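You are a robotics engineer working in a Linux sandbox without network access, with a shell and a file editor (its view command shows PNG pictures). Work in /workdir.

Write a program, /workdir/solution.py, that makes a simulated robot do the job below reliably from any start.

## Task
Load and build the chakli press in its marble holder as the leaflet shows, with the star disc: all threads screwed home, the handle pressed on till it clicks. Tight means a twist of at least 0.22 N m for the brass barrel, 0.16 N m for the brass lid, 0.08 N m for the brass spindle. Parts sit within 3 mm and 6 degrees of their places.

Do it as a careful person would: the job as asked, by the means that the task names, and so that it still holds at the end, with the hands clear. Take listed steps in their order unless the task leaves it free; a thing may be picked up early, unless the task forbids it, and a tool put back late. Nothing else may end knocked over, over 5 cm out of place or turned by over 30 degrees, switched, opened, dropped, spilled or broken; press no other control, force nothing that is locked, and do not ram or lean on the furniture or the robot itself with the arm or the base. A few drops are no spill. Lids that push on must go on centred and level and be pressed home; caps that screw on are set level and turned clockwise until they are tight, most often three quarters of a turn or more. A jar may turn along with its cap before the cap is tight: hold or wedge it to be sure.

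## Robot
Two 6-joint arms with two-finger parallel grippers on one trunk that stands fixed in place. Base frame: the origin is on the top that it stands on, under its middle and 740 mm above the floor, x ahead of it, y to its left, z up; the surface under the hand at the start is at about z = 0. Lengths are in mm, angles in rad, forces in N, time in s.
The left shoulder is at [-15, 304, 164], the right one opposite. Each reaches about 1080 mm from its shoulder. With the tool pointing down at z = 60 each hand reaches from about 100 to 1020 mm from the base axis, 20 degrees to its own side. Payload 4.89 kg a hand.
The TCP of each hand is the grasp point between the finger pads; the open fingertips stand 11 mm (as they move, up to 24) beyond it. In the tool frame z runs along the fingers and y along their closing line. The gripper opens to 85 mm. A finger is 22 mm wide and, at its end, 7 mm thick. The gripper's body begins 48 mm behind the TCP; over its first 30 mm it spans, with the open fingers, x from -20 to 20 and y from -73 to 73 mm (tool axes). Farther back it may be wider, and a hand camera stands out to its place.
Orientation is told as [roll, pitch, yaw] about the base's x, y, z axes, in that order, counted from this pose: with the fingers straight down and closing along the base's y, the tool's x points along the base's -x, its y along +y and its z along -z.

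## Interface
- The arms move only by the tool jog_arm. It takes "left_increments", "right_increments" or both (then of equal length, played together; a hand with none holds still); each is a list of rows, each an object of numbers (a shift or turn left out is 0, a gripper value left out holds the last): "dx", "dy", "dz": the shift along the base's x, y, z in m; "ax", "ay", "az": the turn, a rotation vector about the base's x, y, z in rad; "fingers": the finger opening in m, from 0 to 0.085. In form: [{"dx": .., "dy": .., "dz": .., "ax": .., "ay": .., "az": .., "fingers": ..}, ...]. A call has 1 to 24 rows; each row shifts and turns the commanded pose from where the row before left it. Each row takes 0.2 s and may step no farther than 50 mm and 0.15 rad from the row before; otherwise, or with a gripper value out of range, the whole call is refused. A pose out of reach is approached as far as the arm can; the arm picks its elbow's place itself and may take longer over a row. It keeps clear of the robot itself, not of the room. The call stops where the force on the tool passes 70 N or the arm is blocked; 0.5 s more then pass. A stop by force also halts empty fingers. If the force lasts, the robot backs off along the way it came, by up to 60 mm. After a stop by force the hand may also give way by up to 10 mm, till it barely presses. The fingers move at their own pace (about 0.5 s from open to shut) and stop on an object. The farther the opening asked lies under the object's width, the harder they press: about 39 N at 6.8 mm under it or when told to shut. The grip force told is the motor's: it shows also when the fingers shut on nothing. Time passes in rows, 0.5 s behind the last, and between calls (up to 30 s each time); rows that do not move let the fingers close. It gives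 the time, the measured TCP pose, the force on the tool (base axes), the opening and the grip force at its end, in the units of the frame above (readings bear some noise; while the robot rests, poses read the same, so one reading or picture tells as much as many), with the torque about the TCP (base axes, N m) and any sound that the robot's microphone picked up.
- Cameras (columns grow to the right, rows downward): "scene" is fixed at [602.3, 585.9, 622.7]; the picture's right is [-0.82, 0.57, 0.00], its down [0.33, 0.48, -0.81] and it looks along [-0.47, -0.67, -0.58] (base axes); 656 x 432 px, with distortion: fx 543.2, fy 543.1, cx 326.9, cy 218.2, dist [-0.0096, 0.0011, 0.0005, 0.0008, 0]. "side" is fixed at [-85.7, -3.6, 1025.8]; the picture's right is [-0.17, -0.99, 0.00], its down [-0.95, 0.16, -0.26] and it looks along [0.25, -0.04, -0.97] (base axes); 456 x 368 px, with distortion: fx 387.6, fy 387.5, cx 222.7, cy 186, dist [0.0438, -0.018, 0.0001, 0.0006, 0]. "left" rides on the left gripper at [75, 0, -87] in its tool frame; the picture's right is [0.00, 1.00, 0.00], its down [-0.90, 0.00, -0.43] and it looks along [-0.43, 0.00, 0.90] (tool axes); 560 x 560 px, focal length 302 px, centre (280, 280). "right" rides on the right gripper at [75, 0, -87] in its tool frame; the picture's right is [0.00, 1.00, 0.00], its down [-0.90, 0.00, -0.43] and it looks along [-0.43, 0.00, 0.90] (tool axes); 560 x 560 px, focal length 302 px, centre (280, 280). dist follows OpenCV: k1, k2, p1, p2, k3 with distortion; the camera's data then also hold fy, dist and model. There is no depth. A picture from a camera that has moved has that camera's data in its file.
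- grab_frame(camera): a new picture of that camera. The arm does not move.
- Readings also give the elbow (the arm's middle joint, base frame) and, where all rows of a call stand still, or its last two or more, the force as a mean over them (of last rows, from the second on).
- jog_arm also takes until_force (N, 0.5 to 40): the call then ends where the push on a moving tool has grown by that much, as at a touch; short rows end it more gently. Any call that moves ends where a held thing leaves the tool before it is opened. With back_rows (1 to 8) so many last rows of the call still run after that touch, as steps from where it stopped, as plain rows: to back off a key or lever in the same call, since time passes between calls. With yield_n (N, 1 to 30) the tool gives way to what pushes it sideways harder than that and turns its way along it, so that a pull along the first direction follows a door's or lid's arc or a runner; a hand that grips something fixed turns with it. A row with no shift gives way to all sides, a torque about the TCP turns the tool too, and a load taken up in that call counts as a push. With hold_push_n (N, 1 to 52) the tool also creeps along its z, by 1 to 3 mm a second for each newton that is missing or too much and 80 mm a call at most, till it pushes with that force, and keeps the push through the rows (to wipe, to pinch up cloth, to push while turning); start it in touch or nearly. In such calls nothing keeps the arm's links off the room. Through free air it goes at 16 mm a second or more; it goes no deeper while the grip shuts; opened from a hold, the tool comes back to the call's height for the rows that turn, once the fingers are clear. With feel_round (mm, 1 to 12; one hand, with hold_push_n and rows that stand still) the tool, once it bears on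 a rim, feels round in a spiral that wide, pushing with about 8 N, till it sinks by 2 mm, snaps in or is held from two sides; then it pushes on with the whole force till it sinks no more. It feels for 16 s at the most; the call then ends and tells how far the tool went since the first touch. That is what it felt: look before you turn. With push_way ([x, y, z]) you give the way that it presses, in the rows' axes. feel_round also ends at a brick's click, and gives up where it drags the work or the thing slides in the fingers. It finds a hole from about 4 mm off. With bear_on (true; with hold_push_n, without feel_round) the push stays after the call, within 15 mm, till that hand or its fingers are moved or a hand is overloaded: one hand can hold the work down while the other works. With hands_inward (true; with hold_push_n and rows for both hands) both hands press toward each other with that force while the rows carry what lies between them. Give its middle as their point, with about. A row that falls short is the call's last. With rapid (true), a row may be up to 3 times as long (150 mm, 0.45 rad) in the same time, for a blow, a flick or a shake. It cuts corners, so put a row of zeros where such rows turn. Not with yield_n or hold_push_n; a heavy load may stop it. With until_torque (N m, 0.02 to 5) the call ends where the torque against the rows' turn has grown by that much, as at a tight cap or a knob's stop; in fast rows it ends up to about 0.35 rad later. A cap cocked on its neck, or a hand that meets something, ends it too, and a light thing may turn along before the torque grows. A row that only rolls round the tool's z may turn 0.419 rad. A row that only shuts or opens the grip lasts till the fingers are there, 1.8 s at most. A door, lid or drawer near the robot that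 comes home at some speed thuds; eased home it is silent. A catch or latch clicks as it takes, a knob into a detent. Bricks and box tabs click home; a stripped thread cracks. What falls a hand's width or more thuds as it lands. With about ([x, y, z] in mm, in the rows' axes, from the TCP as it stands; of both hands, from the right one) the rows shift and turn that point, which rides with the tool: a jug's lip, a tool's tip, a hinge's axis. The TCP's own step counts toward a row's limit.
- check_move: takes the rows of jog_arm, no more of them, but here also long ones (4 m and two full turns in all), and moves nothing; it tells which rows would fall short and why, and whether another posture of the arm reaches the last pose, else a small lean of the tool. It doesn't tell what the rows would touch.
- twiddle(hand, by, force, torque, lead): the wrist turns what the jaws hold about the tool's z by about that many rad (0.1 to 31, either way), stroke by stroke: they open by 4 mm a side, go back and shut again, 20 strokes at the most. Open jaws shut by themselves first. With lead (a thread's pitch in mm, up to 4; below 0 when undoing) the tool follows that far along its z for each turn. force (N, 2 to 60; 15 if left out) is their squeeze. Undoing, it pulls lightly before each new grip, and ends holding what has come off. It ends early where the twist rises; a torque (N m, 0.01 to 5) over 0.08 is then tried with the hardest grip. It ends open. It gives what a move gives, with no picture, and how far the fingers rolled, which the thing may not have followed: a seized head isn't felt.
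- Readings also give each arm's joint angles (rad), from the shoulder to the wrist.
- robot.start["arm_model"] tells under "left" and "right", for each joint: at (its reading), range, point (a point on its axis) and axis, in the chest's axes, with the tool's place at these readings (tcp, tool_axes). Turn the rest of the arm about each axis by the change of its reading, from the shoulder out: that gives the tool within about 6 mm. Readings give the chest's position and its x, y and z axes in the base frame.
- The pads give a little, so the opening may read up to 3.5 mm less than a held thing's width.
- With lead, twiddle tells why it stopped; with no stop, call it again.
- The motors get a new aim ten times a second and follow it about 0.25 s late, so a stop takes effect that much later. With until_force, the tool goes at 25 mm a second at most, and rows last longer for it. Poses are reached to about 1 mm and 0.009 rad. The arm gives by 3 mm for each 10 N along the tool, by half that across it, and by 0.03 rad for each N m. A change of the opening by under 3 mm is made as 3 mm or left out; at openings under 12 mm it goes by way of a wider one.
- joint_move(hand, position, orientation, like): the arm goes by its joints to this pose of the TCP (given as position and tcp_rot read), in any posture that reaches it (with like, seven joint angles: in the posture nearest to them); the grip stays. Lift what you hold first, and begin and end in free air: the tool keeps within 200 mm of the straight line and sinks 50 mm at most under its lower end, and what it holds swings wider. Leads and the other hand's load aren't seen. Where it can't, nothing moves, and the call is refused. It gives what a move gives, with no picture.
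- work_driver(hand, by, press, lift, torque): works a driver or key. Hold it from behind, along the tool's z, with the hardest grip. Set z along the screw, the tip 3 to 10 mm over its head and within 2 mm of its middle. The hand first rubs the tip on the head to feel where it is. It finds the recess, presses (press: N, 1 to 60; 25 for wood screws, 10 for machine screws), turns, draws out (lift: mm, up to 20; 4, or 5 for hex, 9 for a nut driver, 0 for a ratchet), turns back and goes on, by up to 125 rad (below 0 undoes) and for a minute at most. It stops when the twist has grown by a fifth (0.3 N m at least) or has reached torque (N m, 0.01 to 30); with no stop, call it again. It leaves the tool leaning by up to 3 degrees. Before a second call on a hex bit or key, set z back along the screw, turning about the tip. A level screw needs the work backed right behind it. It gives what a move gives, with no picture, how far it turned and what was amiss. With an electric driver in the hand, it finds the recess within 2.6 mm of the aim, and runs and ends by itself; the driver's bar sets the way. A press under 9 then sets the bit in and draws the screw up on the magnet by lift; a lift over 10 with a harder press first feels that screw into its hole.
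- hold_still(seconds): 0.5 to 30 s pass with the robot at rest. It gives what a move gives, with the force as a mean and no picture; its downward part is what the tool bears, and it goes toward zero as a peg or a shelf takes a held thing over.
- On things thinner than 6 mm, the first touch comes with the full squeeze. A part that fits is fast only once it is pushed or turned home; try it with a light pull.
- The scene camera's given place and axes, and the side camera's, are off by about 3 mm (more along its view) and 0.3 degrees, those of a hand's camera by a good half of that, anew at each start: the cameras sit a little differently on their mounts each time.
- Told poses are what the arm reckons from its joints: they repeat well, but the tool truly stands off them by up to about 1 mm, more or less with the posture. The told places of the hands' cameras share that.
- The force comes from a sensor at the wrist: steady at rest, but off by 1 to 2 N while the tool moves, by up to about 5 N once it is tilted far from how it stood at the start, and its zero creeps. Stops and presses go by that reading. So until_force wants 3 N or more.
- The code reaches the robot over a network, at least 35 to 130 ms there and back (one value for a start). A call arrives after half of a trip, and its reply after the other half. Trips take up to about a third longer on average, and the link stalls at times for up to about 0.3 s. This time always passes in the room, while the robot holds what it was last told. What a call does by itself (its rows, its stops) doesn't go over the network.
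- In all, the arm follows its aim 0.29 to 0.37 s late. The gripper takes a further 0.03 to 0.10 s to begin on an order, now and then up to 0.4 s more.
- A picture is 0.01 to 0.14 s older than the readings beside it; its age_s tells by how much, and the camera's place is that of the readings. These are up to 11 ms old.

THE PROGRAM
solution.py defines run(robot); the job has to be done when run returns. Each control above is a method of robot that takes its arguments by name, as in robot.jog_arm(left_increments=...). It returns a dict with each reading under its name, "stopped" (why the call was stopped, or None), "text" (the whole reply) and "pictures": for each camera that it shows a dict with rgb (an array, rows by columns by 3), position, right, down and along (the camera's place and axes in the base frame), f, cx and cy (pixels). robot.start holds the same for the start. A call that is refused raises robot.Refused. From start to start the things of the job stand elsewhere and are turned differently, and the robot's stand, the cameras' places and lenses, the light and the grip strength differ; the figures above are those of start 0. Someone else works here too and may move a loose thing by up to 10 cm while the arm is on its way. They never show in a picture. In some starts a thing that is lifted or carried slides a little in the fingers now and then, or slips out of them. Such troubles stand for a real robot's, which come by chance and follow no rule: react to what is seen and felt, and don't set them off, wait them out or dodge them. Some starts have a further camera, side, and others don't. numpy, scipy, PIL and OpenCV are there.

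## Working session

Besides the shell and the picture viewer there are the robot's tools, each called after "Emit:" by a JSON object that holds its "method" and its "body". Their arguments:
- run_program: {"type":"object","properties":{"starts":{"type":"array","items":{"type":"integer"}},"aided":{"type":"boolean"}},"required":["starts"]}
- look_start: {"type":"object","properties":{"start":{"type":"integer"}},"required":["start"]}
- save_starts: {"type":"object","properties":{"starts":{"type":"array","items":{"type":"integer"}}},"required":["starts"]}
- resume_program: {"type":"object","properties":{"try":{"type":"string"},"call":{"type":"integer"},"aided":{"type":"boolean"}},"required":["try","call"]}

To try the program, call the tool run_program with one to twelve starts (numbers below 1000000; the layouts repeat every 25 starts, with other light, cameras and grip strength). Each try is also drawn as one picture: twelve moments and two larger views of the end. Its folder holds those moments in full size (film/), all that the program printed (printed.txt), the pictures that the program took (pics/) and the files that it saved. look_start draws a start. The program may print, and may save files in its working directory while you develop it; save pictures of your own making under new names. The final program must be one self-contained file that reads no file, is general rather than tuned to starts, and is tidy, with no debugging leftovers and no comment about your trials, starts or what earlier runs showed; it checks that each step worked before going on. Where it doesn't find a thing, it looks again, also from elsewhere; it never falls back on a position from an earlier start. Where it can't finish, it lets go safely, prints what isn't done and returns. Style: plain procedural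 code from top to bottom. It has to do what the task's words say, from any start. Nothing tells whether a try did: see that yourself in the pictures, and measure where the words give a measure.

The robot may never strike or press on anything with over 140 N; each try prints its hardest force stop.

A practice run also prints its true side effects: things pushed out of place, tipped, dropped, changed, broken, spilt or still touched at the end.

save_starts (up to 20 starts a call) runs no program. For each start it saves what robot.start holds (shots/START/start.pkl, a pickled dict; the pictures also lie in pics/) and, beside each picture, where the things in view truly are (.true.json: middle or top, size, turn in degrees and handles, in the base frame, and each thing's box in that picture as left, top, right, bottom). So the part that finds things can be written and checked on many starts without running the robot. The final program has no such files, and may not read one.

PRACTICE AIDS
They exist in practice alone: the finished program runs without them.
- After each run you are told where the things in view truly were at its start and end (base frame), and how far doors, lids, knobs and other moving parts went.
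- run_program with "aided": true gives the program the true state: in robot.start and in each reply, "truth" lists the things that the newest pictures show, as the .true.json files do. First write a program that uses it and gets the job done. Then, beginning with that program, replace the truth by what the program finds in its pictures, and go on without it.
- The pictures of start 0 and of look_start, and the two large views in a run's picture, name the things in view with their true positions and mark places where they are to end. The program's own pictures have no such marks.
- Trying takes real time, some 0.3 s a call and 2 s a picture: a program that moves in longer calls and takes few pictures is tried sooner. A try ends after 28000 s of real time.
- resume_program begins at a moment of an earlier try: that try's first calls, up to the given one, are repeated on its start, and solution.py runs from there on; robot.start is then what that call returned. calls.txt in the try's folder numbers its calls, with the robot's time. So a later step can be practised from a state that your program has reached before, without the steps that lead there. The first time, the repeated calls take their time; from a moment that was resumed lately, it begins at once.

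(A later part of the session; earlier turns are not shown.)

```bash
cd /workdir && sed -n 1,560p solution.py
```

```text
"""Loads and builds the chakli press in its marble holder.

Each part is found with a hand camera by fitting its outline, taken from above, set in place under a force guard
and then checked by touch. A part that has fallen over is first stood up where it came from.
Lengths are in mm, angles in rad, forces in N and twists in N m. A pose is [x, y, z, roll, pitch, yaw].
"""
from itertools import product

import cv2
import numpy as np
from scipy.ndimage import gaussian_filter1d, map_coordinates
from scipy.optimize import least_squares
from scipy.spatial.transform import Rotation


def drum(*circles, corners=48):
    """Corners of a convex upright body, given by its circles as (radius, height)."""
    a = np.arange(corners) * 2 * np.pi / corners
    return np.vstack([np.column_stack([r * np.cos(a), r * np.sin(a), np.full(corners, z)]) for r, z in circles])


def handle_arm(way):
    """Corners of one wooden arm of the handle."""
    return drum((6.4, 10), (9.0, 46), (5, 50), corners=16)[:, [2, 0, 1]] * [way, 1, 1] + [0, 0, 9]


# shape: convex bodies, measured from the middle of the foot. crest: radius and height of a circle that shows from
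# above, a hole if the radius is below 0. foot: height where it waits. period: turn after which it looks the same.
# grip: height of the TCP over the foot. lying: where along its axis it can be gripped if it has fallen over.
# bands: heights of the lines round it that tell its top from its foot.
# gape, squeeze, width: finger openings before, asked for and in the grip.
# rim, seat, home: height of the foot where it would catch on an edge, where it is let down to, and where it ends.
# pitch, tight, twist: the thread's lead, the twist that counts as tight, and the twist aimed at.
PARTS = {
    "holder": dict(shape=[drum((70.4, 0), (70.4, 22), corners=120)], crest=(70, 22), foot=0, edge=("pale", 0.012)),
    "socket": dict(shape=[drum((31.5, 22), corners=6)], edge=("dark", 0.03)),
    "ring": dict(shape=[drum((31, 6), (31.1, 18), corners=6)], crest=(-18.1, 1.5), foot=4, period=np.pi / 3,
                 height=18, grip=30, gape=68, squeeze=45, width=54, rim=22, seat=14, home=14),
    "disc": dict(shape=[drum((22.3, 0), (22.3, 2))], crest=(22, 2), foot=14,
                 height=2, grip=18.5, gape=58, squeeze=38, width=44, rim=32, seat=36, home=17),
    "barrel": dict(shape=[drum((22, 0), (22.3, 85))], crest=(22.3, 85), foot=4, lying=(56, 41, 26),
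                   height=85, grip=76, gape=62, squeeze=35, width=44.5, rim=32, seat=25, home=19,
                   pitch=2.0, tight=0.22, twist=0.36, bands=(30.8, 59.2)),
    "dough": dict(shape=[drum((17, 0), (19.2, 3), (19.4, 53), (17, 56))], crest=(19.3, 53), foot=4, lying=(31,),
                  height=56, grip=64, gape=56, squeeze=35.5, width=35.5, rim=104, seat=63.5, home=19),
    "piston": dict(shape=[drum((19.6, 0), (19.6, 10)), drum((7.5, 10), (7.5, 24))], crest=(19.3, 10), foot=4,
                   height=24, grip=38, gape=36, squeeze=0, width=16, rim=104, seat=91, home=75),
    "lid": dict(shape=[drum((26.5, 0), (26.5, 12)), drum((9.5, 12), (9.5, 24))], crest=(26, 12), foot=4,
                height=24, grip=23, gape=67, squeeze=44, width=53, rim=104, seat=100, home=94,
                pitch=2.0, tight=0.16, twist=0.29),
    "spindle": dict(shape=[drum((5.7, 0), (5.7, 59)), drum((12.5, 59), (12.5, 70.5)), drum((4, 70.5), (4, 82))],
                    crest=(12.5, 70.5), foot=4, lying=(65,),
                    height=82, grip=76, gape=38, squeeze=16, width=25.5, rim=118, seat=114, home=104,
                    pitch=2.5, tight=0.08, twist=0.17),
    "handle": dict(shape=[drum((10.8, 0), (10.8, 18)), handle_arm(1), handle_arm(-1)], crest=(11, 18), foot=4,
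                   height=18, grip=28, gape=38, squeeze=12, width=20, rim=186, seat=175, home=174,
                   period=np.pi, bands=(13.5,)),
}
PARTS["spare disc"] = PARTS["disc"]
WORK = {"right": ["ring", "disc", "barrel"], "left": ["dough", "piston", "lid", "spindle", "handle"]}
SIDE = {"right": 1, "left": -1}      # each hand works across, at the tray on this side of the holder
USUAL = {"right": np.pi / 2, "left": -np.pi / 2}    # its usual yaw
STROKE = {"right": (3.7, -1.7), "left": (1.5, -3.9)}    # the yaws between which it screws
LENS = np.array([-75.0, 0.0, 87.0])  # the hand camera's place, in the axes of a hand that points down
UP = np.array([0.0, 0.0, 1.0])

now = {}                             # the newest readings and what has been measured so far


# ---------------------------------------------------------------- moving

def turn_of(angles):
    return Rotation.from_euler("xyz", angles).as_matrix()


def about_z(angle):
    return turn_of([0, 0, angle])


def yaw_of(turn):
    return np.arctan2(turn[1, 0], turn[0, 0])


def wrap(angle, period):
    return (angle + period / 2) % period - period / 2


def level(spot, height, yaw):
    """The pose with the fingers straight down over a spot."""
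    return np.r_[spot[:2], height, 0, 0, yaw]


def at_height(pose, height):
    return np.r_[pose[:2], height, pose[3:]]


def tcp(hand):
    return np.array(now["read"][hand + "_position"], float)


def hand_axes(hand):
    """x away from the hand camera, y along the fingers' closing line, z up the fingers."""
    return turn_of(now["read"][hand + "_tcp_rot"])


def wrist_yaw(hand):
    """The tool's yaw, counted on past a half turn as the wrist is wound."""
    joints = now["read"][hand + "_joint angles"]
    wound = SIDE[hand] * (joints[0] - joints[6])
    return wound + wrap(now["read"][hand + "_tcp_rot"][2] - wound, 2 * np.pi)


def pose_of(hand):
    return np.r_[tcp(hand), now["read"][hand + "_tcp_rot"][:2], wrist_yaw(hand)]


def wrist_joints(hand, pose):
    """The middles of the arm's last three joints at a pose."""
    up = turn_of(pose[3:])[:, 2]
    last = pose[:3] + 242 * up
    x, y = last[:2] - [60, -420 * SIDE[hand]]
    across = about_z(np.arctan2(y, x) - SIDE[hand] * np.arccos(max(-134 / np.hypot(x, y), -1)))[:, 0]
    back = SIDE[hand] * np.cross(across, up)
    middle = last + 100 * back / np.linalg.norm(back)
    return last, middle, middle + 127 * across


def opening(hand):
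    return now["read"][hand + "_width"]


def holds(hand, name):
    return abs(opening(hand) - PARTS[name]["width"]) < 3


def push(hand):
    return now["read"][hand + "_ft_force"][2]


def twist(hand):
    return now["read"][hand + "_wrist_torque"][2]


def tip_length(width):
    """How far the fingertips stand beyond the TCP at this opening."""
    return np.interp(width, [0, 14, 26, 39, 44, 54, 70, 85], [24, 24.2, 23.7, 22.5, 21.8, 20.1, 15.8, 11])


def jog(robot, hand, rows, **options):
    """Plays any number of rows. Returns why they were stopped, or None."""
    for first in range(0, len(rows), 24):
        now["read"] = robot.jog_arm(**{hand + "_increments": rows[first:first + 24]}, **options)
        if now["read"]["stopped"]:
            break
    return now["read"]["stopped"]


def set_fingers(robot, hand, width):
    jog(robot, hand, [{"fingers": min(width, 85) / 1000}])


def grip_force(robot, hand):
    """The mean grip force once the fingers have come to rest; 0 if they have shut on nothing."""
    forces = []
    for _ in range(3):
        jog(robot, hand, [{}])
        forces.append(now["read"][hand + "_grip_force"])
    return np.mean(forces) if opening(hand) > 3 else 0


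def has_load(robot, hand):
    return grip_force(robot, hand) > 0.35


def rows_through(poses):
    turned = Rotation.from_euler("xyz", poses[:, 3:])
    steps = np.hstack([np.diff(poses[:, :3], axis=0) / 1000, (turned[1:] * turned[:-1].inv()).as_rotvec()])
    return [dict(zip(("dx", "dy", "dz", "ax", "ay", "az"), map(float, step))) for step in steps]


def move(robot, hand, goal, pace=45.0):
    """Goes to a pose in free air, starting and ending softly. True once the hand is there."""
    for _ in range(3):
        way = goal - pose_of(hand)
        count = int(np.pi / 2 * max(np.linalg.norm(way[:3]) / pace, abs(way[3:]).sum() / 0.145)) + 1
        done = (1 - np.cos(np.linspace(0, np.pi, count + 1))) / 2
        if jog(robot, hand, rows_through(pose_of(hand) + np.outer(done, way))):
            return False
        if np.linalg.norm(tcp(hand) - goal[:3]) < 2.5:
            return abs(pose_of(hand) - goal)[3:].max() < 0.04
    return False


def trim(robot, hand, miss):
    """Takes out a small miss in x and y, in whole steps of the arm's finest move."""
    x, y = np.rint(np.clip(miss[:2], -10, 10) / 1.25) * 0.0012
    if x or y:
        jog(robot, hand, [{"dx": x, "dy": y}])


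def rise(robot, hand, height):
    """Goes straight up to at least this height."""
    for _ in range(3):
        gap = height - tcp(hand)[2]
        if gap > 3:
            count = int(gap / 25) + 2
            jog(robot, hand, [{"dz": gap / count / 1000}] * count)


def safe_height():
    """The height from which the fingers and their load clear everything on the table."""
    return max(now["top"], 90) + 45 if now["carry"] is None else now["carry"]


def route_to(hand, goal):
    """The poses that lead to a goal by way of the safe height."""
    poses = [at_height(pose_of(hand), safe_height())] if tcp(hand)[2] < safe_height() - 3 else []
    return poses + ([at_height(goal, safe_height())] if goal[2] < safe_height() - 5 else []) + [goal]


def travel(robot, hand, goal):
    rise(robot, hand, safe_height())
    return all(move(robot, hand, pose) for pose in route_to(hand, goal))


def in_reach(robot, hand, poses):
    """Whether the hand can go through these poses from where it is, with the right elbow clear of the wall."""
    if hand == "right" and min(pose[1] + 200 * turn_of(pose[3:])[1, 2] for pose in poses) < -55:
        return False
    legs = [np.linspace(start, end, 4)[1:] for start, end in zip([pose_of(hand)] + poses, poses)]
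    rows = rows_through(np.vstack([pose_of(hand)] + legs))
    return "every row is in reach" in robot.check_move(**{hand + "_increments": rows})["text"]


def roll_to(robot, hand, yaw):
    turn = yaw - wrist_yaw(hand)
    count = int(abs(turn) / 0.4) + 1
    jog(robot, hand, [{"az": turn / count}] * count)


def sink(robot, hand, height, force=4.0, step=1.0):
    """Goes straight down to this height. True if something is touched on the way."""
    free = push(hand)
    for _ in range(12):
        drop = min(tcp(hand)[2] - height, 24 * step)
        if drop < 0.5:
            break
        count = int(np.ceil(drop / step))
        if jog(robot, hand, [{"dz": -drop / count / 1000}] * count, until_force=force) or push(hand) - free > force:
            return True
    return False


def bring_camera_over(robot, hand, spot, height):
    """Brings the hand camera as nearly straight over a spot as the arm allows."""
    rise(robot, hand, safe_height())
    for share in (1, 0.65, 0.3, 0, -0.5):
        goal = level(spot[:2] - share * (about_z(USUAL[hand]) @ LENS)[:2], height, USUAL[hand])
        if in_reach(robot, hand, [at_height(goal, height + 25), goal]):
            return travel(robot, hand, goal)
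    return False


# ---------------------------------------------------------------- seeing

def camera(picture, fix):
    """A picture's camera, shifted and turned on its mount by the six numbers of fix."""
    axes = Rotation.from_matrix(np.column_stack([picture["right"], picture["down"], picture["along"]])).as_matrix()
    return dict(eye=picture["position"] + axes @ fix[:3], axes=axes @ Rotation.from_rotvec(fix[3:]).as_matrix(),
                focal=picture["f"], middle=np.array([picture["cx"], picture["cy"]]) - 0.5)


def look(robot, hand):
    """A picture of the hand camera, as three shades: warm (brass, dough, wood), pale (marble on green) and dark."""
    picture = robot.grab_frame(camera=hand)["pictures"][hand]
    red, green, blue = cv2.split(cv2.GaussianBlur(np.asarray(picture["rgb"], np.float32), (0, 0), 0.6))
    warm = (red - blue) / (red + blue + 30)
    return dict(camera(picture, now["fix"][hand]), picture=picture, tcp=tcp(hand), hand=hand_axes(hand),
                opening=opening(hand), warm=0.45 * np.tanh((warm - np.median(warm[:380])) / 0.3),
                pale=(red - green) / (red + green + 30), dark=-np.log(red + green + blue + 30))


def project(view, points):
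    seen = (points - view["eye"]) @ view["axes"]
    return seen[..., :2] / np.maximum(seen[..., 2:], 1) * view["focal"] + view["middle"]


def shade_at(view, shade, pixels):
    return map_coordinates(view[shade], [pixels[..., 1], pixels[..., 0]], order=1, mode="nearest")


def in_sight(view, points):
    """Which points lie in the picture and not behind the gripper."""
    pixels = project(view, points)
    x, y, z = np.moveaxis((points - view["tcp"]) @ view["hand"] - LENS, -1, 0)
    ahead, aside, below = np.maximum([x, abs(y), -z], 1e-6)
    enters = np.maximum((-LENS[0] - 12) / ahead, (view["opening"] / 2 + 0.5) / aside)
    leaves = np.minimum((-LENS[0] + 20) / ahead, (LENS[2] + tip_length(view["opening"]) + 1) / below)
    framed = (pixels > 4).all(-1) & (pixels < view["middle"] * [1.98, 1.74]).all(-1)
    return framed & (enters > np.minimum(leaves, 1))


def outline(view, shape, place, turn, cover=()):
    """Points of a shape that lie on its outline in a view, and the outward directions there in the picture."""
    bodies = [body @ turn.T + place for body in shape] + list(cover)
    sides, points, normals = [], [], []
    for body in bodies:
        pixels = project(view, body)
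        order = cv2.convexHull(pixels.astype(np.float32), returnPoints=False)[:, 0]
        along = pixels[np.roll(order, -1)] - pixels[order]
        length = np.linalg.norm(along, axis=1) + 1e-9
        normal = along[:, ::-1] * [1, -1] / length[:, None]
        sides.append((normal, (normal * pixels[order]).sum(1)))
        passed = np.r_[0, np.cumsum(length)]
        marks = np.linspace(0, passed[-1], int(min(passed[-1] / 2, 400)) + 3)[1:-1]
        side = np.searchsorted(passed, marks) - 1
        share = ((marks - passed[side]) / length[side])[:, None]
        points.append(body[order][side] * (1 - share) + body[np.roll(order, -1)][side] * share)
        normals.append(normal[side])
    owner = np.concatenate([np.full(len(some), k) for k, some in enumerate(points)])
    points, normals = np.vstack(points), np.vstack(normals)
    pixels = project(view, points)
    keep = (owner < len(shape)) & in_sight(view, points)
    for k, (normal, offset) in enumerate(sides):
        keep &= (owner == k) | ((pixels @ normal.T - offset).max(1) > 1.5)
    return points[keep], normals[keep]


def hole_outline(view, radius, height, place, turn):
    """The same for the hole in the ring's floor, as far as it shows through the ring's mouth."""
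    rim = drum((radius, height), corners=90)
    eye = (view["eye"] - place) @ turn
    rim = rim[np.hypot(*(rim + (eye - rim) * 16.5 / (eye[2] - height))[:, :2].T) < radius + 3.5]
    points = rim @ turn.T + place
    normals = (project(view, points + np.cross(UP, rim) @ turn.T / 100) - project(view, points))[:, ::-1] * [1, -1]
    keep = in_sight(view, points)
    return points[keep], (normals / np.linalg.norm(normals, axis=1, keepdims=True))[keep]


def edges(view, name, place, turn, reach, cover=()):
    """A part's outline points, their directions, how many pixels out the picture's edge lies, and if there is one."""
    points, normals = outline(view, PARTS[name]["shape"], place, turn, cover)
    if name == "ring":
        hole = hole_outline(view, *np.abs(PARTS[name]["crest"]), place, turn)
        points, normals = np.vstack([points, hole[0]]), np.vstack([normals, hole[1]])
    shade, least = PARTS[name].get("edge", ("warm", 0.035))
    steps = np.arange(-reach - 2, reach + 2.1, 0.5)
    profile = shade_at(view, shade, project(view, points)[:, None] + steps[:, None] * normals[:, None])
    fall = -2 * gaussian_filter1d(profile, 1.5, axis=1, order=1, mode="nearest")
    row = np.arange(len(points))
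    best = 2 + np.argmax((fall * np.exp(-0.5 * (steps / reach) ** 2))[:, 2:-2], axis=1)
    best += np.argmax([fall[row, best - 1], fall[row, best], fall[row, best + 1]], axis=0) - 1
    before, peak, after = fall[row, best - 1], fall[row, best], fall[row, best + 1]
    out = steps[best] + 0.5 * np.clip(0.5 * (before - after) / np.minimum(before - 2 * peak + after, -1e-9), -1, 1)
    return points, normals, out, peak > least


def fit(views, name, place, turn, slack, frame=np.eye(3), cover=(), reaches=(7, 4, 2, 2)):
    """Shifts and turns a part along the axes of frame, as freely as the six numbers of slack allow, till its outline
    meets the edges in the views, which may lie a little out or in all round.
    Returns its place, its turn and the share of the outline that is met."""
    stiffness = (np.r_[slack, 0.15] + 1e-9) ** -2
    moved, share = np.zeros(7), 0.0
    for reach in reaches:
        slopes, outs, total = [], [], 0
        for view in views:
            points, normals, out, found = edges(view, name, place, turn, reach, cover)
            if found.sum() < 12:
                return place, turn, 0.0
            points, normals = points[found], normals[found]
            ways = [np.broadcast_to(axis, points.shape) for axis in frame.T]
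            ways += [np.cross(axis, points - place) for axis in frame.T]
            pixels = project(view, points)
            slope = [((project(view, points + way / 1000) - pixels) * normals).sum(1) * 1000 for way in ways]
            slopes.append(np.column_stack(slope + [np.ones(len(points))]))
            outs.append(out[found] - moved[6])
            total += max(len(found), 40)
        slope, out, step = np.vstack(slopes), np.concatenate(outs), np.zeros(7)
        for _ in range(6):
            weight = 1 / (1 + ((out - slope @ step) * 3 / reach) ** 2)
            weighed = slope.T * weight
            step = np.linalg.solve(weighed @ slope + np.diag(stiffness), weighed @ out - moved * stiffness)
        moved += step
        place, turn = place + frame @ step[:3], Rotation.from_rotvec(frame @ step[3:6]).as_matrix() @ turn
        misses = out - slope @ step + moved[6] - np.clip(moved[6], -0.7, 0.7)
        share = (1 / (1 + (misses / 1.3) ** 4)).sum() / total
    return place, turn, share


def likely_places(view, name, turns, inner, outer, height):
    """Where in the work area the view shows the part's colour at the inner marks and not at the outer ones,
    with the marks turned in any of the given ways and laid at this height. Returns (x and y, turn), best first."""
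    shade, least = ("pale", 0.035) if name == "holder" else ("warm", 0.12)
    x, y = np.meshgrid(np.arange(-140, 440, 2.0), np.arange(-460, 460, 2.0), indexing="ij")
    plane = np.dstack([x, y, np.full(x.shape, height)])
    flat = np.where(in_sight(view, plane), shade_at(view, shade, project(view, plane)), np.nan).astype(np.float32)
    votes = np.zeros((len(turns),) + x.shape, np.float32)
    for vote, turn in zip(votes, turns):
        for pair in zip(inner, outer):
            inside, outside = (np.roll(flat, np.rint(-(turn @ mark)[:2] / 2).astype(int), (0, 1)) for mark in pair)
            vote += inside - outside > least
        vote[:] = cv2.GaussianBlur(vote, (0, 0), 1.0)
    places = []
    while len(places) < 6 and votes.max() > 10:
        way, *cell = np.unravel_index(np.argmax(votes), votes.shape)
        spot = np.array([x[tuple(cell)], y[tuple(cell)]])
        places.append((spot, turns[way]))
        votes[:, np.hypot(x - spot[0], y - spot[1]) < 14] = 0
    return places


def standing_guesses(view, name):
    """Places and turns from which to fit a part that stands."""
    part = PARTS[name]
    radius, height = part["crest"]
    inner, outer = (drum((r, 0), corners=40) for r in (radius - 4, radius + 4.5))
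    spots = likely_places(view, name, [np.eye(3)], inner, outer, part["foot"] + height)
    yaws = np.arange(0, part.get("period", 0.1), 0.4)
    return [(np.r_[spot, part["foot"]], about_z(yaw)) for spot, _ in spots for yaw in yaws]


def lying_guesses(view, name):
    """The same for a long part that lies on its side."""
    corners, half = np.vstack(PARTS[name]["shape"]), PARTS[name]["height"] / 2
    along = np.linspace(3 - half, half - 3, 16)
    radii = np.interp(along + half, corners[:, 2], np.hypot(corners[:, 0], corners[:, 1]))
    ends = [(y * radii[end], way) for way, end in ((-1, 0), (1, -1)) for y in (-0.5, -0.2, 0.2, 0.5)]
    inner, outer = ([(0, way * (r + out), z) for r, z in zip(radii, along) for way in (1, -1)]
                    + [(0, y, way * (half + out)) for y, way in ends] for out in (-3, 5))
    turns = [turn_of([0, np.pi / 2, yaw]) for yaw in np.arange(30) * np.pi / 15]
    height = radii.max() + 3
    spots = likely_places(view, name, turns, inner, outer, height)
    return [(np.r_[spot, height] - half * turn[:, 2], turn) for spot, turn in spots]


def has_star(view, place, turn):
    """Whether the disc at this place has a wide hole in its middle and none farther out."""
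    def metal(radii):
        return shade_at(view, "warm", project(view, drum(*[(r, 2) for r in radii], corners=72) @ turn.T + place))
    brass, outer = np.median(metal([18, 19])), metal(range(11, 18))
    return (metal([1, 2, 3]) < 0.7 * brass).mean() > 0.75 and np.percentile(outer, 1.5) > 0.75 * brass


def shows_socket(view, place, turn):
    """Whether the handle at this place shows a dark hole in its hub, as it does when it lies on its back."""
    middle, rim = (shade_at(view, "dark", project(view, drum((r, 18)) @ turn.T + place)) for r in (2.5, 8))
    return np.median(middle) - np.median(rim) > 0.45


def end_for_end(name, place, turn):
    return place + PARTS[name]["height"] * turn[:, 2], turn * [1, -1, -1]


def band_strength(view, name, place, turn):
    """How clearly a lying part shows its bands where they belong."""
    part, eye = PARTS[name], (view["eye"] - place) @ turn
    facing, radius = np.arctan2(eye[1], eye[0]), part["crest"][0]
    around, along = np.meshgrid(facing + np.linspace(-1, 1, 40), np.arange(0, part["height"], 0.25), indexing="ij")
    skin = np.dstack([radius * np.cos(around), radius * np.sin(around), along]) @ turn.T + place
    lines = abs(gaussian_filter1d(shade_at(view, "dark", project(view, skin)), 2, axis=1, order=1)).mean(0)
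    return sum(lines[abs(along[0] - band) < 2].max() for band in part["bands"])


def body_of(name, place, turn):
    return [body @ turn.T + place for body in PARTS[name]["shape"]]


def lowest_of(name, place, turn):
    return min(place[2], np.vstack(body_of(name, place, turn))[:, 2].min())


def sightings(view, name, cover=(), fallen=False):
    """Where a part may be in a view, as (place, turn, share of the outline met), best first."""
    part = PARTS[name]
    slack = [20, 20, 8, 0, 0, 1 if "period" in part else 0]
    found = [fit([view], name, *guess, slack, cover=cover) for guess in standing_guesses(view, name)]
    if fallen and "lying" in part:
        slack = [20, 20, 8, 0.05, 0.05, 0.3]
        found += [fit([view], name, *guess, slack, cover=cover) for guess in lying_guesses(view, name)]
    found = [(place, turn, share) for place, turn, share in found if share > (0.4 if fallen else 0.55)
             and -20 < lowest_of(name, place, turn) < 45
             and ("disc" not in name or has_star(view, place, turn) == (name == "disc"))]
    return sorted(found, key=lambda sighting: -sighting[2])


def socket_yaw(view, middle):
    """The direction of a corner of the holder's socket, which is darker than the marble round it."""
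    fits = [fit([view], "socket", middle, about_z(yaw), [0.3, 0.3, 0, 0, 0, 0.3], reaches=(5, 3, 2, 2))
            for yaw in np.arange(8) * np.pi / 24]
    return yaw_of(max(fits, key=lambda found: found[2])[1])


# ---------------------------------------------------------------- finding

def find_holder(robot, hand, cover=lambda: []):
    """Ends with the camera straight over the holder. Returns that view, or None."""
    height = safe_height()
    wider = [(np.array([x, y * SIDE[hand]]), max(height, 260)) for x, y in ((175, 0), (220, -60), (175, 80))]
    for spot, look_from in [(now["holder"], height)] + wider:
        for _ in range(4):
            bring_camera_over(robot, hand, spot, look_from)
            view = look(robot, hand)
            seen = sightings(view, "holder", cover())
            if not seen:
                break
            now["holder"] = seen[0][0] * [1, 1, 0]
            if look_from == height and np.linalg.norm(now["holder"][:2] - spot[:2]) < 6:
                return view
            spot, look_from = now["holder"], height
    return None


def calibrate(robot, hand):
    """Finds how the hand camera really sits on its mount, from views of the holder all round."""
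    for _ in range(3):
        views = [find_holder(robot, hand)]
        if views[0] is None:
            return False
        for yaw, back in ((3.1, 30), (0.0, 30), (-1.5, 0)):
            yaw *= SIDE[hand]
            travel(robot, hand, level(now["holder"] + about_z(yaw) @ [back, 0, 0], safe_height(), yaw))
            views.append(look(robot, hand))
        guess = np.r_[now["fix"][hand], now["holder"][:2], 0]
        for reach in (8, 4, 2):
            marks = []
            for view in views:
                view.update(camera(view["picture"], guess[:6]))
                middle = np.r_[guess[6:8], 0]
                built = [drum((33, 22), (28, now["top"])) + middle]
                points, normals, out, found = edges(view, "holder", middle, np.eye(3), reach, built)
                keep = found & (points[:, 2] > 21.9)
                pixels = project(view, points) + out[:, None] * normals
                marks.append((view["picture"], points[keep] - middle, pixels[keep], normals[keep]))

            def misses(x):
                return [((project(camera(picture, x[:6]), points + np.r_[x[6:8], 0]) - pixels) * normals).sum(1) + x[8]
                        for picture, points, pixels, normals in marks]

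            scale = np.array([2, 2, 4, 0.003, 0.003, 0.003, 100, 100, 0.3])
            start = np.r_[np.zeros(6), guess[6:8], 0]
            guess = least_squares(lambda x: np.concatenate(misses(x) + [(x - start) / scale]), guess,
                                  loss="cauchy", f_scale=reach / 4, x_scale=np.minimum(scale, 2)).x
        if all(len(miss) > 50 and np.median(abs(miss)) < 0.7 for miss in misses(guess)):
            now["fix"][hand], now["holder"] = guess[:6], np.r_[guess[6:8], 0]
            return True
    return False


def middle_of(name, place, turn):
    return place + turn[:, 2] * PARTS[name]["height"] / 2


def neighbours(spot):
    """The bodies of the spare discs and the waiting parts as they were last seen, but for one at this spot."""
    return [body for name in now["to do"][1:] + ["spare disc"] for place, turn in now["seen"].get(name, [])
            if np.linalg.norm((place - spot)[:2]) > 20 for body in body_of(name, place, turn)]


def note_neighbours(view, hand, name):
    """Notes where a view shows the things that share a tray with this part."""
```

```bash
cd /workdir && sed -n 560,1123p solution.py
```

```text
    """Notes where a view shows the things that share a tray with this part."""
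    for other in WORK[hand][WORK[hand].index(name) + 1:] + ["spare disc"] * (name == "disc"):
        found = sightings(view, other)[:4 if other == "spare disc" else 1]
        if found:
            now["seen"][other] = [(np.r_[place[:2], max(place[2], 4)], turn) for place, turn, _ in found]


def close_views(robot, hand, spot, fallen):
    """Views of a spot from close by: from straight above, then from a little to the side."""
    near_press = np.linalg.norm((spot - now["holder"])[:2]) < 170
    bring_camera_over(robot, hand, spot, safe_height() if near_press else 135)
    views = [look(robot, hand)]
    for shift in [(0, -60 * SIDE[hand]), (60 if spot[0] < 160 else -60, 0)][:2 if fallen else 1]:
        move(robot, hand, pose_of(hand) + np.r_[shift, 0, 0, 0, 0])
        views.append(look(robot, hand))
    return views


def close_fit(views, name, spot, fallen):
    """The place and turn of a part near a spot that fit all the views best, or None. It is taken to stand upright
    on the tray or the table unless the views clearly say otherwise."""
    part, cover, fits = PARTS[name], neighbours(spot), []
    swivel, reaches = 0.1 if "period" in part else 0, (10, 7, 4, 2, 2)
    for place, turn, _ in sightings(views[0], name, cover, fallen)[:3]:
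        stands = turn[2, 2] > 0.9
        if stands:
            fits.append(fit(views, name, place, turn, [5, 5, 15, 0, 0, swivel], cover=cover, reaches=reaches))
        for lean in [] if not fallen else [(0.3, 0), (-0.3, 0), (0, 0.3), (0, -0.3)] if stands else [(0, 0)]:
            *pose, share = fit(views, name, place, turn_of(lean + (0,)) @ turn, [5, 5, 15, 0.2, 0.2, 0.1],
                               cover=cover, reaches=reaches + (2,))
            if pose[1][2, 2] < np.cos(0.12):
                fits.append((*pose, share - 0.02))
        if fallen and name == "handle":
            on_side = turn @ turn_of([np.pi / 2, 0, 0])
            foot = middle_of(name, place, turn) - on_side[:, 2] * part["height"] / 2
            fits.append(fit(views, name, foot, on_side, [5, 5, 15, 0, 0, swivel], reaches=reaches))
    fits = [(place, turn, share) for place, turn, share in fits if share > 0.6
            and -5 < lowest_of(name, place, turn) < 36 and (name != "disc" or has_star(views[0], place, turn))]
    if not fits:
        return None
    place, turn, _ = max(fits, key=lambda found: found[2])
    if "bands" in part and turn[2, 2] < 0.6:
        ways = (place, turn), end_for_end(name, place, turn)
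        return max(ways, key=lambda way: sum(band_strength(view, name, *way) for view in views))
    if turn[2, 2] > 0.999:
        place[2] = 0 if place[2] < 1.2 else next((z for z in (4, part["foot"], 22) if -3 < place[2] - z < 4), place[2])
        place, turn, _ = fit(views[:1], name, place, turn, [3, 3, 0, 0, 0, swivel], cover=cover, reaches=(3, 2))
    if fallen and name == "handle" and shows_socket(views[0], place, turn):
        return end_for_end(name, place, turn)
    return place, turn


def find_part(robot, hand, name):
    """Looks over the table, then closely at what may be the part. Returns its place and turn, or None."""
    lookouts = ((160, 190, 240), (170, 20, 300), (170, 220, 330), (100, 100, 300), (220, 130, 280))
    for count, (x, y, height) in enumerate(lookouts):
        fallen = name in now["from"] or count > 1
        bring_camera_over(robot, hand, np.array([x, y * SIDE[hand]]), max(height, safe_height()))
        overview, tried = look(robot, hand), []
        note_neighbours(overview, hand, name)
        for place, turn, _ in sightings(overview, name, fallen=fallen):
            spot = middle_of(name, place, turn)
            while len(tried) < 3 and all(np.linalg.norm((spot - other)[:2]) > 15 for other in tried):
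                tried.append(spot)
                found = close_fit(close_views(robot, hand, spot, fallen), name, spot, fallen)
                if found:
                    spot = middle_of(name, *found)
                    if np.linalg.norm((spot - tried[-1])[:2]) <= 15:
                        return found
    return None


# ---------------------------------------------------------------- taking and carrying

def lying_grips(hand, name, place, turn):
    """Poses that a lying part can be taken with: aslant from over its top end where there is room for that,
    or else square from above. The fingertips reach just under its axis."""
    part, poses = PARTS[name], []
    ends = [(place, turn), end_for_end(name, place, turn)][:2 if name == "dough" else 1]
    for pitch, along, (foot, way) in product((0.96, 0.7, 0), part["lying"], ends):
        yaw = np.arctan2(way[1, 2], way[0, 2]) + (0 if pitch else np.pi)
        angles = [0, pitch, USUAL[hand] + wrap(yaw - USUAL[hand], 2 * np.pi)]
        spot = foot + along * way[:, 2] + (tip_length(part["width"]) - 5) * turn_of(angles)[:, 2]
        pose = np.r_[spot + (5 * np.cos(pitch) + 11 * np.sin(pitch) - 9) * UP, angles]
        if pitch == 0 or (along > part["height"] / 2 - 5 and clearance(hand, name, pose) > 3):
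            poses.append(pose)
    return poses


def grips(hand, name, place, turn):
    """Poses that a part can be taken with, the usual ones first. On a tilted part the fingers close across the tilt."""
    part, axis, usual = PARTS[name], turn[:, 2], USUAL[hand]
    if axis[2] < 0.6 and "lying" in part:
        return lying_grips(hand, name, place, turn)
    offs = {"ring": np.array([0, 1, -1]) * np.pi / 3, "handle": [0, 0.12, 0.24, np.pi, -np.pi]}.get(
        name, [0, 0.35, -0.35, 0.7, -0.7, 1.1, -1.1, 1.55, -1.55])
    yaws = usual + (wrap(yaw_of(turn) - usual, part["period"]) if "period" in part else 0) + SIDE[hand] * np.array(offs)
    if axis[2] < 0.6 and name == "handle":
        # On its side it is taken by the crown of its hub; on its back by an arm, leaning against the turn to come.
        along, short, roll = (0, 3, 0) if axis[2] > -0.6 else (42, -3, -0.3)
        hub, reach = middle_of(name, place, turn), tip_length(part["width"]) + short
        return [np.r_[hub + turn_of([roll, 0, yaw]) @ [along, 0, reach], roll, 0, yaw] for yaw in yaws]
    dips = [round(part["width"] / 2 * abs(axis @ about_z(yaw)[:, 1])) for yaw in yaws]
    pads = place + (part["grip"] - 17) * axis
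    order = [k for k in np.argsort(dips, kind="stable") if dips[k] <= min(dips) + 3]
    return [level(pads, pads[2] + 17 - dips[k], yaws[k]) for k in order]


def clearance(hand, name, pose):
    """How far the open gripper, its camera and the wrist stay, at this pose, from the press, the other parts
    and the leaflet that slopes up behind them."""
    press = drum(*product((40, 55, 70), (2, 12, 22)), *product([29], np.linspace(22, now["top"], 12)))
    leaflet = [(145 + 0.72 * z, y, z) for y in range(-240, 241, 20) for z in range(0, 270, 15)]
    things = np.vstack([np.vstack([press, leaflet]) + now["holder"]] + neighbours(pose[:3]))
    x, y, z = ((things - pose[:3]) @ turn_of(pose[3:])).T
    gape = PARTS[name]["gape"]
    from_gripper = np.max([abs(x) - np.interp(z, [0, 25, 80], [11, 20, 45]),
                           abs(y) - gape / 2 - np.interp(z, [-5, 28], [8, 32]), -z - tip_length(gape)], axis=0)
    from_camera = np.max([abs(x - LENS[0]) - 35, abs(y) - 35, LENS[2] - 30 - z], axis=0)
    from_wrist = [np.linalg.norm(things - joint, axis=1) - 85 for joint in wrist_joints(hand, pose)]
    return np.min([from_gripper, from_camera] + from_wrist)


def best_pose(robot, hand, name, poses, start, failed=()):
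    """Of the poses that the hand can come down to from the start height, the first with room round it, or else
    the roomiest; poses like those that have failed come last. None if none is in reach."""
    def drawback(pose):
        alike = sum(abs(wrap(pose[5] - other[5], np.pi)) < 0.5 and np.linalg.norm((pose - other)[:3]) < 12
                    for other in failed)
        return alike, -round(min(clearance(hand, name, pose), 3))
    for pose in sorted(poses, key=drawback):
        has_room = clearance(hand, name, pose) > (0 if abs(pose[4]) > 0.5 else -15)
        if has_room and in_reach(robot, hand, route_to(hand, at_height(pose, start)) + [pose]):
            return pose
    return None


def hover(robot, hand, name, pose, height):
    """Goes over a pose at this height, or higher if the hand has no room there. True once it is there."""
    while height < safe_height() and clearance(hand, name, at_height(pose, height)) < 0:
        height += 10
    return travel(robot, hand, at_height(pose, height))


def shut_on(robot, hand, name):
    """Grips a part; the dough with no more squeeze than it needs, and the disc twice, so that it sits level."""
    part = PARTS[name]
    set_fingers(robot, hand, part["squeeze"])
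    if name == "disc":
        set_fingers(robot, hand, part["width"] + 6)
        set_fingers(robot, hand, part["squeeze"])
    if name != "dough":
        return holds(hand, name)
    for less in (0.5, 1.0):
        if grip_force(robot, hand) > 0.7:
            return True
        set_fingers(robot, hand, part["squeeze"] + 7)
        set_fingers(robot, hand, part["squeeze"] - less)
    return has_load(robot, hand)


def close_in(robot, hand, name, grip):
    """Comes down from over a part to a pose and grips. True if the fingers have the part; if not, they open again."""
    trim(robot, hand, grip[:3] - tcp(hand))
    sink(robot, hand, grip[2], force=6, step=3)
    if tcp(hand)[2] < grip[2] + 6 and shut_on(robot, hand, name):
        return True
    set_fingers(robot, hand, PARTS[name]["gape"])
    return False


def held_place(hand, hold):
    """The place and turn of a part that the hand has in this hold."""
    return tcp(hand) + hand_axes(hand) @ hold["foot"], hand_axes(hand) @ hold["turn"]


def seen_sag(view, hand, name, hold, tries):
    """How far below the given hold a view shows the part; None if it doesn't show it there."""
    place, turn = held_place(hand, hold)
    slack, frame = [0, 0.7, 3, 0, 0, 0.02], about_z(wrist_yaw(hand))
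    fits = [fit([view], name, place - sag * UP, turn, slack, frame, reaches=(4, 3, 2)) for sag in tries]
    seen, _, share = max(fits, key=lambda found: found[2])
    return place[2] - seen[2] if share > 0.25 else None


def hold_of(robot, hand, name, place, turn):
    """How a part that has just been gripped at this place and turn sits in the hand."""
    if name == "dough" and turn[:, 2] @ hand_axes(hand)[:, 2] < 0:
        place, turn = end_for_end(name, place, turn)
    upright = turn[2, 2] > 0.999
    now["from"].setdefault(name, place if upright else np.r_[place[:2], 4])
    hold = dict(foot=(place - tcp(hand)) @ hand_axes(hand) * [1, 0, 1], turn=hand_axes(hand).T @ turn,
                upright=upright, taken=pose_of(hand))
    if upright:
        hold["turn"] = about_z(0 if name == "ring" else yaw_of(turn) - wrist_yaw(hand))
        hold["bias"] = seen_sag(look(robot, hand), hand, name, hold, [0]) or 0
    return hold


def take(robot, hand, name):
    """Finds a part and grips it. Returns how it sits in the hand, or None."""
    part, failed = PARTS[name], []
    for _ in range(5):
        rise(robot, hand, safe_height())
        set_fingers(robot, hand, part["gape"])
        found = find_part(robot, hand, name)
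        if found is None:
            return None
        place, turn = found
        start = np.vstack(body_of(name, place, turn))[:, 2].max() + tip_length(part["gape"]) + 10
        grip = best_pose(robot, hand, name, grips(hand, name, place, turn), start, failed)
        if grip is None or not hover(robot, hand, name, grip, start):
            continue
        again, _, share = fit([look(robot, hand)], name, place, turn, [3, 3, 0, 0, 0, 0.03], cover=neighbours(place))
        if share > 0.35 and np.linalg.norm(again - place) < 5 and close_in(robot, hand, name, grip):
            return hold_of(robot, hand, name, place, turn)
        print(f"{name}: it has moved or was not gripped, looking again")
        failed.append(grip)
    return None


def follow_slide(view, hand, name, hold):
    """Brings the hold up to date if the part has slid in the fingers. False if the view doesn't show it in them."""
    sag = seen_sag(view, hand, name, hold, range(-6, 16, 3)) if holds(hand, name) else None
    if sag is not None and not -3 < sag - hold["bias"] < 2:
        hold["foot"] = hold["foot"] - (sag - hold["bias"]) * UP
    return sag is not None


def holding_pose(hold, place, yaw):
    """The pose that has the held part upright at a place."""
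    x, y, z = hold["turn"][:, 2]
    angles = [np.arctan2(y, z), -np.arcsin(x), yaw]
    return np.r_[place - turn_of(angles) @ hold["foot"], angles]


def bring_foot(robot, hand, hold, place, yaw):
    """Brings the held part upright to a place in free air."""
    if not move(robot, hand, holding_pose(hold, place, yaw), pace=30):
        return False
    trim(robot, hand, place - held_place(hand, hold)[0])
    return True


def let_down(robot, hand, name, lowest, enough):
    """Lowers the TCP to the lowest height at which the fingers are free to open. Where the part catches before it
    is down far enough, the hand first lets the edge guide it in, and then feels round for the way."""
    def press(**how):
        jog(robot, hand, [{}] * 8, hold_push_n=3 if name == "dough" else 7, push_way=[0, 0, -1], **how)
    sink(robot, hand, lowest, force=3.5)
    if tcp(hand)[2] > enough and holds(hand, name):
        press(yield_n=1)
    if tcp(hand)[2] > enough + 1 and holds(hand, name) and name not in ("disc", "dough"):
        press(feel_round=3)
        press(yield_n=1)
    if tcp(hand)[2] < lowest - 1:
        move(robot, hand, at_height(pose_of(hand), lowest))


def tray_middle(hand):
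    return np.r_[np.mean([now["from"][name][:2] for name in WORK[hand] if name in now["from"]], axis=0), 4]


def laying_pose(robot, hand, name, hold):
    """The pose that lays a part, held square across, in the middle of its tray so that it can be taken aslant."""
    for room, turn in product((20, 6), (0, 0.5, -0.5, -1, -1.5, -2, -2.5, -3, 1, 1.5, 2)):
        yaw = USUAL[hand] + SIDE[hand] * turn
        pose = level(tray_middle(hand) - about_z(yaw) @ middle_of(name, hold["foot"], hold["turn"]),
                     4 - lowest_of(name, hold["foot"], hold["turn"]), yaw)
        laid = pose[:3] + about_z(yaw) @ hold["foot"], about_z(yaw) @ hold["turn"]
        aslant = [grip for grip in lying_grips(hand, name, *laid) if grip[4] and clearance(hand, name, grip) > room]
        if all(best_pose(robot, hand, name, poses, 80) is not None for poses in (aslant, [pose])):
            return pose
    return None


def tipping_poses(hand, hold):
    """Poses that lean the handle on its tray just past its edge, so that it tips off its side or its back."""
    hub, spot = middle_of("handle", hold["foot"], hold["turn"]), tray_middle(hand) + [-30, -22 * SIDE[hand], 14]
    roll, yaws = 0.84 * np.sign(hold["turn"][1, 2]), USUAL[hand] + 0.15 * np.array(sorted(range(-12, 22), key=abs))
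    return [np.r_[spot - turn_of([roll, 0, yaw]) @ hub, roll, 0, yaw] for yaw in yaws]


def put_back(robot, hand, name, hold):
    """Stands the held part upright where it was first taken from, or brings it a step nearer to that, and lets go."""
    now["carry"] = max(now["top"], 90) + 25 + np.linalg.norm(hold["foot"])
    rise(robot, hand, now["carry"])
    stands = hold["turn"][2, 2] > 0.5
    tips_over = name == "handle" and not stands
    if stands or tips_over:
        yaws = USUAL[hand] + SIDE[hand] * np.array([0, 0.5, -0.5, 1, -1, 1.5, -1.5, 2, -2, -2.5, -3, -3.5])
        poses = [holding_pose(hold, now["from"][name], yaw) for yaw in yaws] if stands else tipping_poses(hand, hold)
        down = best_pose(robot, hand, name, poses, poses[0][2] + 35)
    else:
        down = laying_pose(robot, hand, name, hold)
    if down is None or not hover(robot, hand, name, down, down[2] + 35):
        down, stands = hold["taken"], False
        hover(robot, hand, name, down, down[2] + 35)
    trim(robot, hand, down[:3] - tcp(hand))
    if name == "spindle" and stands and has_load(robot, hand):
        let_down(robot, hand, name, down[2] - 3, down[2] + 8)
    elif has_load(robot, hand):
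        sink(robot, hand, down[2] - 5, force=2.5 if name == "dough" else 4)
    if has_load(robot, hand):
        set_fingers(robot, hand, opening(hand) + 5 if tips_over else PARTS[name]["gape"])
    if tips_over:
        move(robot, hand, pose_of(hand) + np.r_[20 * hand_axes(hand)[:2, 2], 6, 0, 0, 0], pace=3)
        rise(robot, hand, 70)
        move(robot, hand, level(down, 100, down[5]))
    rise(robot, hand, now["carry"])


# ---------------------------------------------------------------- building

def aim(name, view):
    """The axis that the part goes onto, measured on the top part of the press; None if that isn't seen."""
    if name == "ring":
        now["socket"] = socket_yaw(view, now["holder"])
        return now["holder"][:2]
    base = {"disc": "ring", "barrel": "ring", "spindle": "lid", "handle": "lid"}.get(name, "barrel")
    start = now["holder"] + PARTS[base]["home"] * UP
    yaws = now["socket"] + np.arange(3) * np.pi / 9 if base == "ring" else [0.0]
    slack = [2, 2, 0, 0, 0, 0.3 if base == "ring" else 0]
    place, turn, share = max((fit([view], base, start, about_z(yaw), slack, reaches=(4, 2, 2)) for yaw in yaws),
                             key=lambda found: found[2])
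    if share < 0.3 or np.linalg.norm(place - start) > 3:
        return None
    if base == "ring":
        now["socket"] = yaw_of(turn)
    return place[:2]


def start_thread(robot, hand, name, hold, weight):
    """Gives the part its first turn. True if it then rides on its thread: it is at the height for that,
    or else a light pull meets more than its weight."""
    about = [float(v) for v in (held_place(hand, hold)[0] - tcp(hand)) * [1, 1, 0]]
    rows = [{"az": -0.14}] * int((wrist_yaw(hand) - STROKE[hand][1]) / 0.14)
    jog(robot, hand, rows, hold_push_n=4, until_torque=0.08, about=about)
    if -2.2 < held_place(hand, hold)[0][2] - PARTS[name]["seat"] < 0.8:
        return True
    for _ in range(5):
        jog(robot, hand, [{"dz": 0.0012}, {}, {}, {}])
        if push(hand) < weight - 1.1:
            return True
    return False


def set_in(robot, hand, name, hold, axis, yaw):
    """Lets the held part down into its place. True once it is there, and a thread has caught."""
    part = PARTS[name]
    hang, tips = -hold["foot"][2], tip_length(opening(hand))
    lowest, enough = part["seat"] - 2.5 + hang, part["seat"] + 1.5 + hang
    if name in ("ring", "disc", "dough", "piston"):
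        lowest = max(lowest, now["top"] + tips + 1)
        enough = max(enough, lowest + 3)
    if not bring_foot(robot, hand, hold, np.r_[axis, part["rim"] + 4 + max(tips - hang, 0)], yaw):
        return False
    jog(robot, hand, [{}] * 3)
    weight = push(hand)
    let_down(robot, hand, name, lowest, enough)
    felt = held_place(hand, hold)[0][:2]
    now["axis"] = axis if np.linalg.norm(felt - axis) < 1.8 else felt
    if not holds(hand, name):
        return False
    return start_thread(robot, hand, name, hold, weight) if "pitch" in part else tcp(hand)[2] < enough + 2.5


def carry_in(robot, hand, name, hold):
    """Carries the held part to the holder and sets it in. True if it is in."""
    for _ in range(4):
        now["carry"] = max(max(now["top"], 30 if name == "barrel" else 90) + 20 - hold["foot"][2], 135)
        rise(robot, hand, now["carry"])
        view = find_holder(robot, hand, lambda: body_of(name, *held_place(hand, hold))) if holds(hand, name) else None
        if view is None or not follow_slide(view, hand, name, hold):
            return False
        axis, yaw = aim(name, view), USUAL[hand]
        if axis is None:
            continue
        if "period" in PARTS[name]:
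            yaw += wrap(now["socket"] - yaw_of(hold["turn"]) - yaw, np.pi / 3)
        if not bring_foot(robot, hand, hold, np.r_[axis, max(now["top"] + 20, tcp(hand)[2] + hold["foot"][2])], yaw):
            continue
        view = look(robot, hand)
        if name != "piston":
            follow_slide(view, hand, name, hold)
        again, _, share = fit([view], "holder", now["holder"], np.eye(3), [3, 3, 0, 0, 0, 0])
        if share > 0.3 and np.linalg.norm(again - now["holder"]) < 2.5 and set_in(robot, hand, name, hold, axis, yaw):
            return True
    return False


def deliver(robot, hand, name, hold):
    """Sets the held part in if it is upright and will go in, or else puts it back. True if it is in."""
    placed = hold["upright"] and carry_in(robot, hand, name, hold)
    if not placed and has_load(robot, hand):
        print(f"{name}: {'it will not go in' if hold['upright'] else 'it is not upright'}, putting it down again")
        put_back(robot, hand, name, hold)
    elif not placed:
        print(f"{name}: it has left the fingers, looking for it")
    now["carry"] = None
    return placed


def regrip(robot, hand, name, foot, yaw):
    """Lets go, turns the hand back and grips the part again on its axis. Returns the twist read with free fingers."""
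    part = PARTS[name]
    set_fingers(robot, hand, part["width"] + 10)
    roll_to(robot, hand, yaw)
    move(robot, hand, level(now["axis"], foot + part["grip"], yaw))
    trim(robot, hand, now["axis"] - tcp(hand)[:2])
    jog(robot, hand, [{}] * 3)
    free = twist(hand)
    set_fingers(robot, hand, 0)
    return free


def screw_home(robot, hand, name):
    """Turns the part clockwise stroke by stroke till it stops, then tightens it. Returns the twist reached."""
    part = PARTS[name]
    wound, unwound = STROKE[hand]
    thread = (part["seat"] - part["home"]) / part["pitch"] * 2 * np.pi
    turned, reached = USUAL[hand] - wrist_yaw(hand), 0.0
    while turned < thread + 4 * np.pi and reached < 1.3 * part["tight"]:
        foot = max(part["seat"] - turned / (2 * np.pi) * part["pitch"], part["home"])
        regrip(robot, hand, name, foot, wound)
        if not holds(hand, name):
            break
        rate = 0.25 if turned < thread - 7 else 0.14
        stopped = jog(robot, hand, [{"az": -rate}] * int((wound - unwound) / rate), hold_push_n=4, until_torque=0.08)
        turned += max(wound - wrist_yaw(hand), 0.3)
        if not stopped:
            continue
        free = regrip(robot, hand, name, foot, wound - 2.1)
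        before, step = wrist_yaw(hand), 0.02
        while before - wrist_yaw(hand) < 0.6 and reached < part["twist"]:
            jog(robot, hand, [{"az": -step}, {}, {}, {}], hold_push_n=5 if name == "spindle" else 8, bear_on=True)
            gain, reached = twist(hand) - free - reached, twist(hand) - free
            step = float(np.clip((part["twist"] + 0.02 - reached) * step / max(gain, 0.01), 0.015, min(2 * step, 0.04)))
        turned += before - wrist_yaw(hand)
    return reached


def feel_top(robot, hand, expected, width=0, beyond=3):
    """Touches down on the press with the fingertips, going no farther than so much beyond the expected height.
    Returns the height where they stopped."""
    rise(robot, hand, max(now["top"], expected) + 40)
    set_fingers(robot, hand, width)
    tips = tip_length(width)
    move(robot, hand, level(now["axis"], max(now["top"], expected + 10) + tips + 4, USUAL[hand]))
    sink(robot, hand, expected - beyond + tips, force=3.5)
    return tcp(hand)[2] - tips


def press_handle(robot, hand):
    """Presses on the handle's hub with shut fingers till it clicks."""
    feel_top(robot, hand, PARTS["handle"]["seat"] + PARTS["handle"]["height"])
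    for _ in range(14):
        jog(robot, hand, [{"dz": -0.0015}])
        if now["read"].get("heard"):
            return True
        if push(hand) > 45:
            break
    return False


def make_fast(robot, hand, name):
    """Screws or presses home a part that is in, lets go and checks its height. Returns what is amiss, or None."""
    part = PARTS[name]
    top = part["home"] + part["height"]
    reached = screw_home(robot, hand, name) if "pitch" in part else None
    set_fingers(robot, hand, part["gape"] - 3)
    if reached is not None:
        print(f"{name}: tightened with {reached:.2f} N m")
        if reached < part["tight"]:
            return "it did not get tight"
    if name == "handle" and not press_handle(robot, hand):
        return "it did not click"
    # The dough is not to be pressed: the piston, felt for from just above, shows that it is down.
    if name != "dough":
        felt = feel_top(robot, hand, top, {"ring": 44, "barrel": 36}.get(name, 0), -1.5 if name == "piston" else 3.5)
        print(f"{name}: fingertips came down to {felt:.1f} mm, its top belongs at {top} mm")
        if abs(felt - top) > 2.8:
            return "it is not at its height"
    now["top"] = max(now["top"], top)
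    return None


def free_disc(robot, hand):
    """Frees a disc that has wedged aslant in the ring. The ring is let down over the disc's stand, which lifts the
    disc level from below, and is then set in the holder again. True once it sits there."""
    print("disc: it does not lie flat in the ring, levelling it")
    place, turn = np.r_[now["axis"], PARTS["ring"]["home"]], about_z(now["socket"])
    grip = grips(hand, "ring", place, turn)[0]
    rise(robot, hand, safe_height())
    set_fingers(robot, hand, PARTS["ring"]["gape"])
    if not hover(robot, hand, "ring", grip, grip[2] + 20) or not close_in(robot, hand, "ring", grip):
        return False
    hold = hold_of(robot, hand, "ring", place, turn)
    now["top"], now["carry"] = 22, 135
    over_stand = holding_pose(hold, np.r_[now["from"]["disc"][:2], 4], USUAL[hand])
    if hover(robot, hand, "ring", over_stand, over_stand[2] + 20):
        sink(robot, hand, over_stand[2])
    return deliver(robot, hand, "ring", hold) and make_fast(robot, hand, "ring") is None


def do_step(robot, hand, name):
    """Does one step of the leaflet, anew if the part is lost or won't go in. Returns what is amiss, or None."""
    amiss = "it could not be set in its place"
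    for _ in range(8):
        hold = take(robot, hand, name)
        if hold is None:
            return "it could not be found or gripped"
        if deliver(robot, hand, name, hold):
            amiss = make_fast(robot, hand, name)
            if amiss and name == "disc" and free_disc(robot, hand):
                amiss = make_fast(robot, hand, name)
            if amiss is None or name != "ring":
                break
    return amiss


def hand_over(robot, hand):
    """Parks the other arm out of the way and brings this one in, with the right elbow clear of the wall."""
    if hand == "right":
        rise(robot, "left", 400)
        rise(robot, "right", 350)
        route = [("left", 300, 200, 560, 0.0), ("left", 79, 137, 660, -1.01), ("right", 400, -300, 350, 0.0),
                 ("right", 370, -50, 350, 0.8), ("right", 175, 75, 260, 1.57)]
    else:
        rise(robot, "right", safe_height())
        route = [("right", 200, 75, 260, 1.57), ("right", 370, -50, 350, 1.0), ("right", 330, -250, 480, 1.0),
                 ("left", 260, 150, 450, -1.0), ("right", 220, -150, 660, 1.0), ("right", 79, -137, 660, 1.01),
                 ("left", 175, -75, 260, -1.57)]
    return all(move(robot, arm, level((x, y), z, yaw)) for arm, x, y, z, yaw in route)


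def run(robot):
    to_do = WORK["right"] + WORK["left"]
    now.update({"read": robot.start, "to do": to_do, "fix": {hand: np.zeros(6) for hand in SIDE},
                "holder": np.array([175.0, 0.0, 0.0]), "top": 22, "carry": None, "seen": {}, "from": {}})
    working, amiss = None, None
    while to_do and amiss is None:
        hand = "right" if to_do[0] in WORK["right"] else "left"
        try:
            if hand != working and not hand_over(robot, hand):
                amiss = "the arm could not get to the work"
            elif hand != working and not calibrate(robot, hand):
                amiss = "the holder was not found"
            else:
                amiss = do_step(robot, hand, to_do[0])
        except robot.Refused as refusal:
            amiss = f"a move was refused ({refusal})"
            if now["carry"] is not None:
                sink(robot, hand, 25, step=3)
                set_fingers(robot, hand, PARTS[to_do[0]]["gape"])
        working = hand
        if amiss is None:
            to_do.pop(0)
    rise(robot, working, max(now["top"], 90) + 105)
    set_fingers(robot, working, 85)
    if to_do:
        print(f"Stopped at the {to_do[0]}: {amiss}. Not done: {', '.join(to_do)}.")
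    else:
        print("The press is loaded and built.")
```

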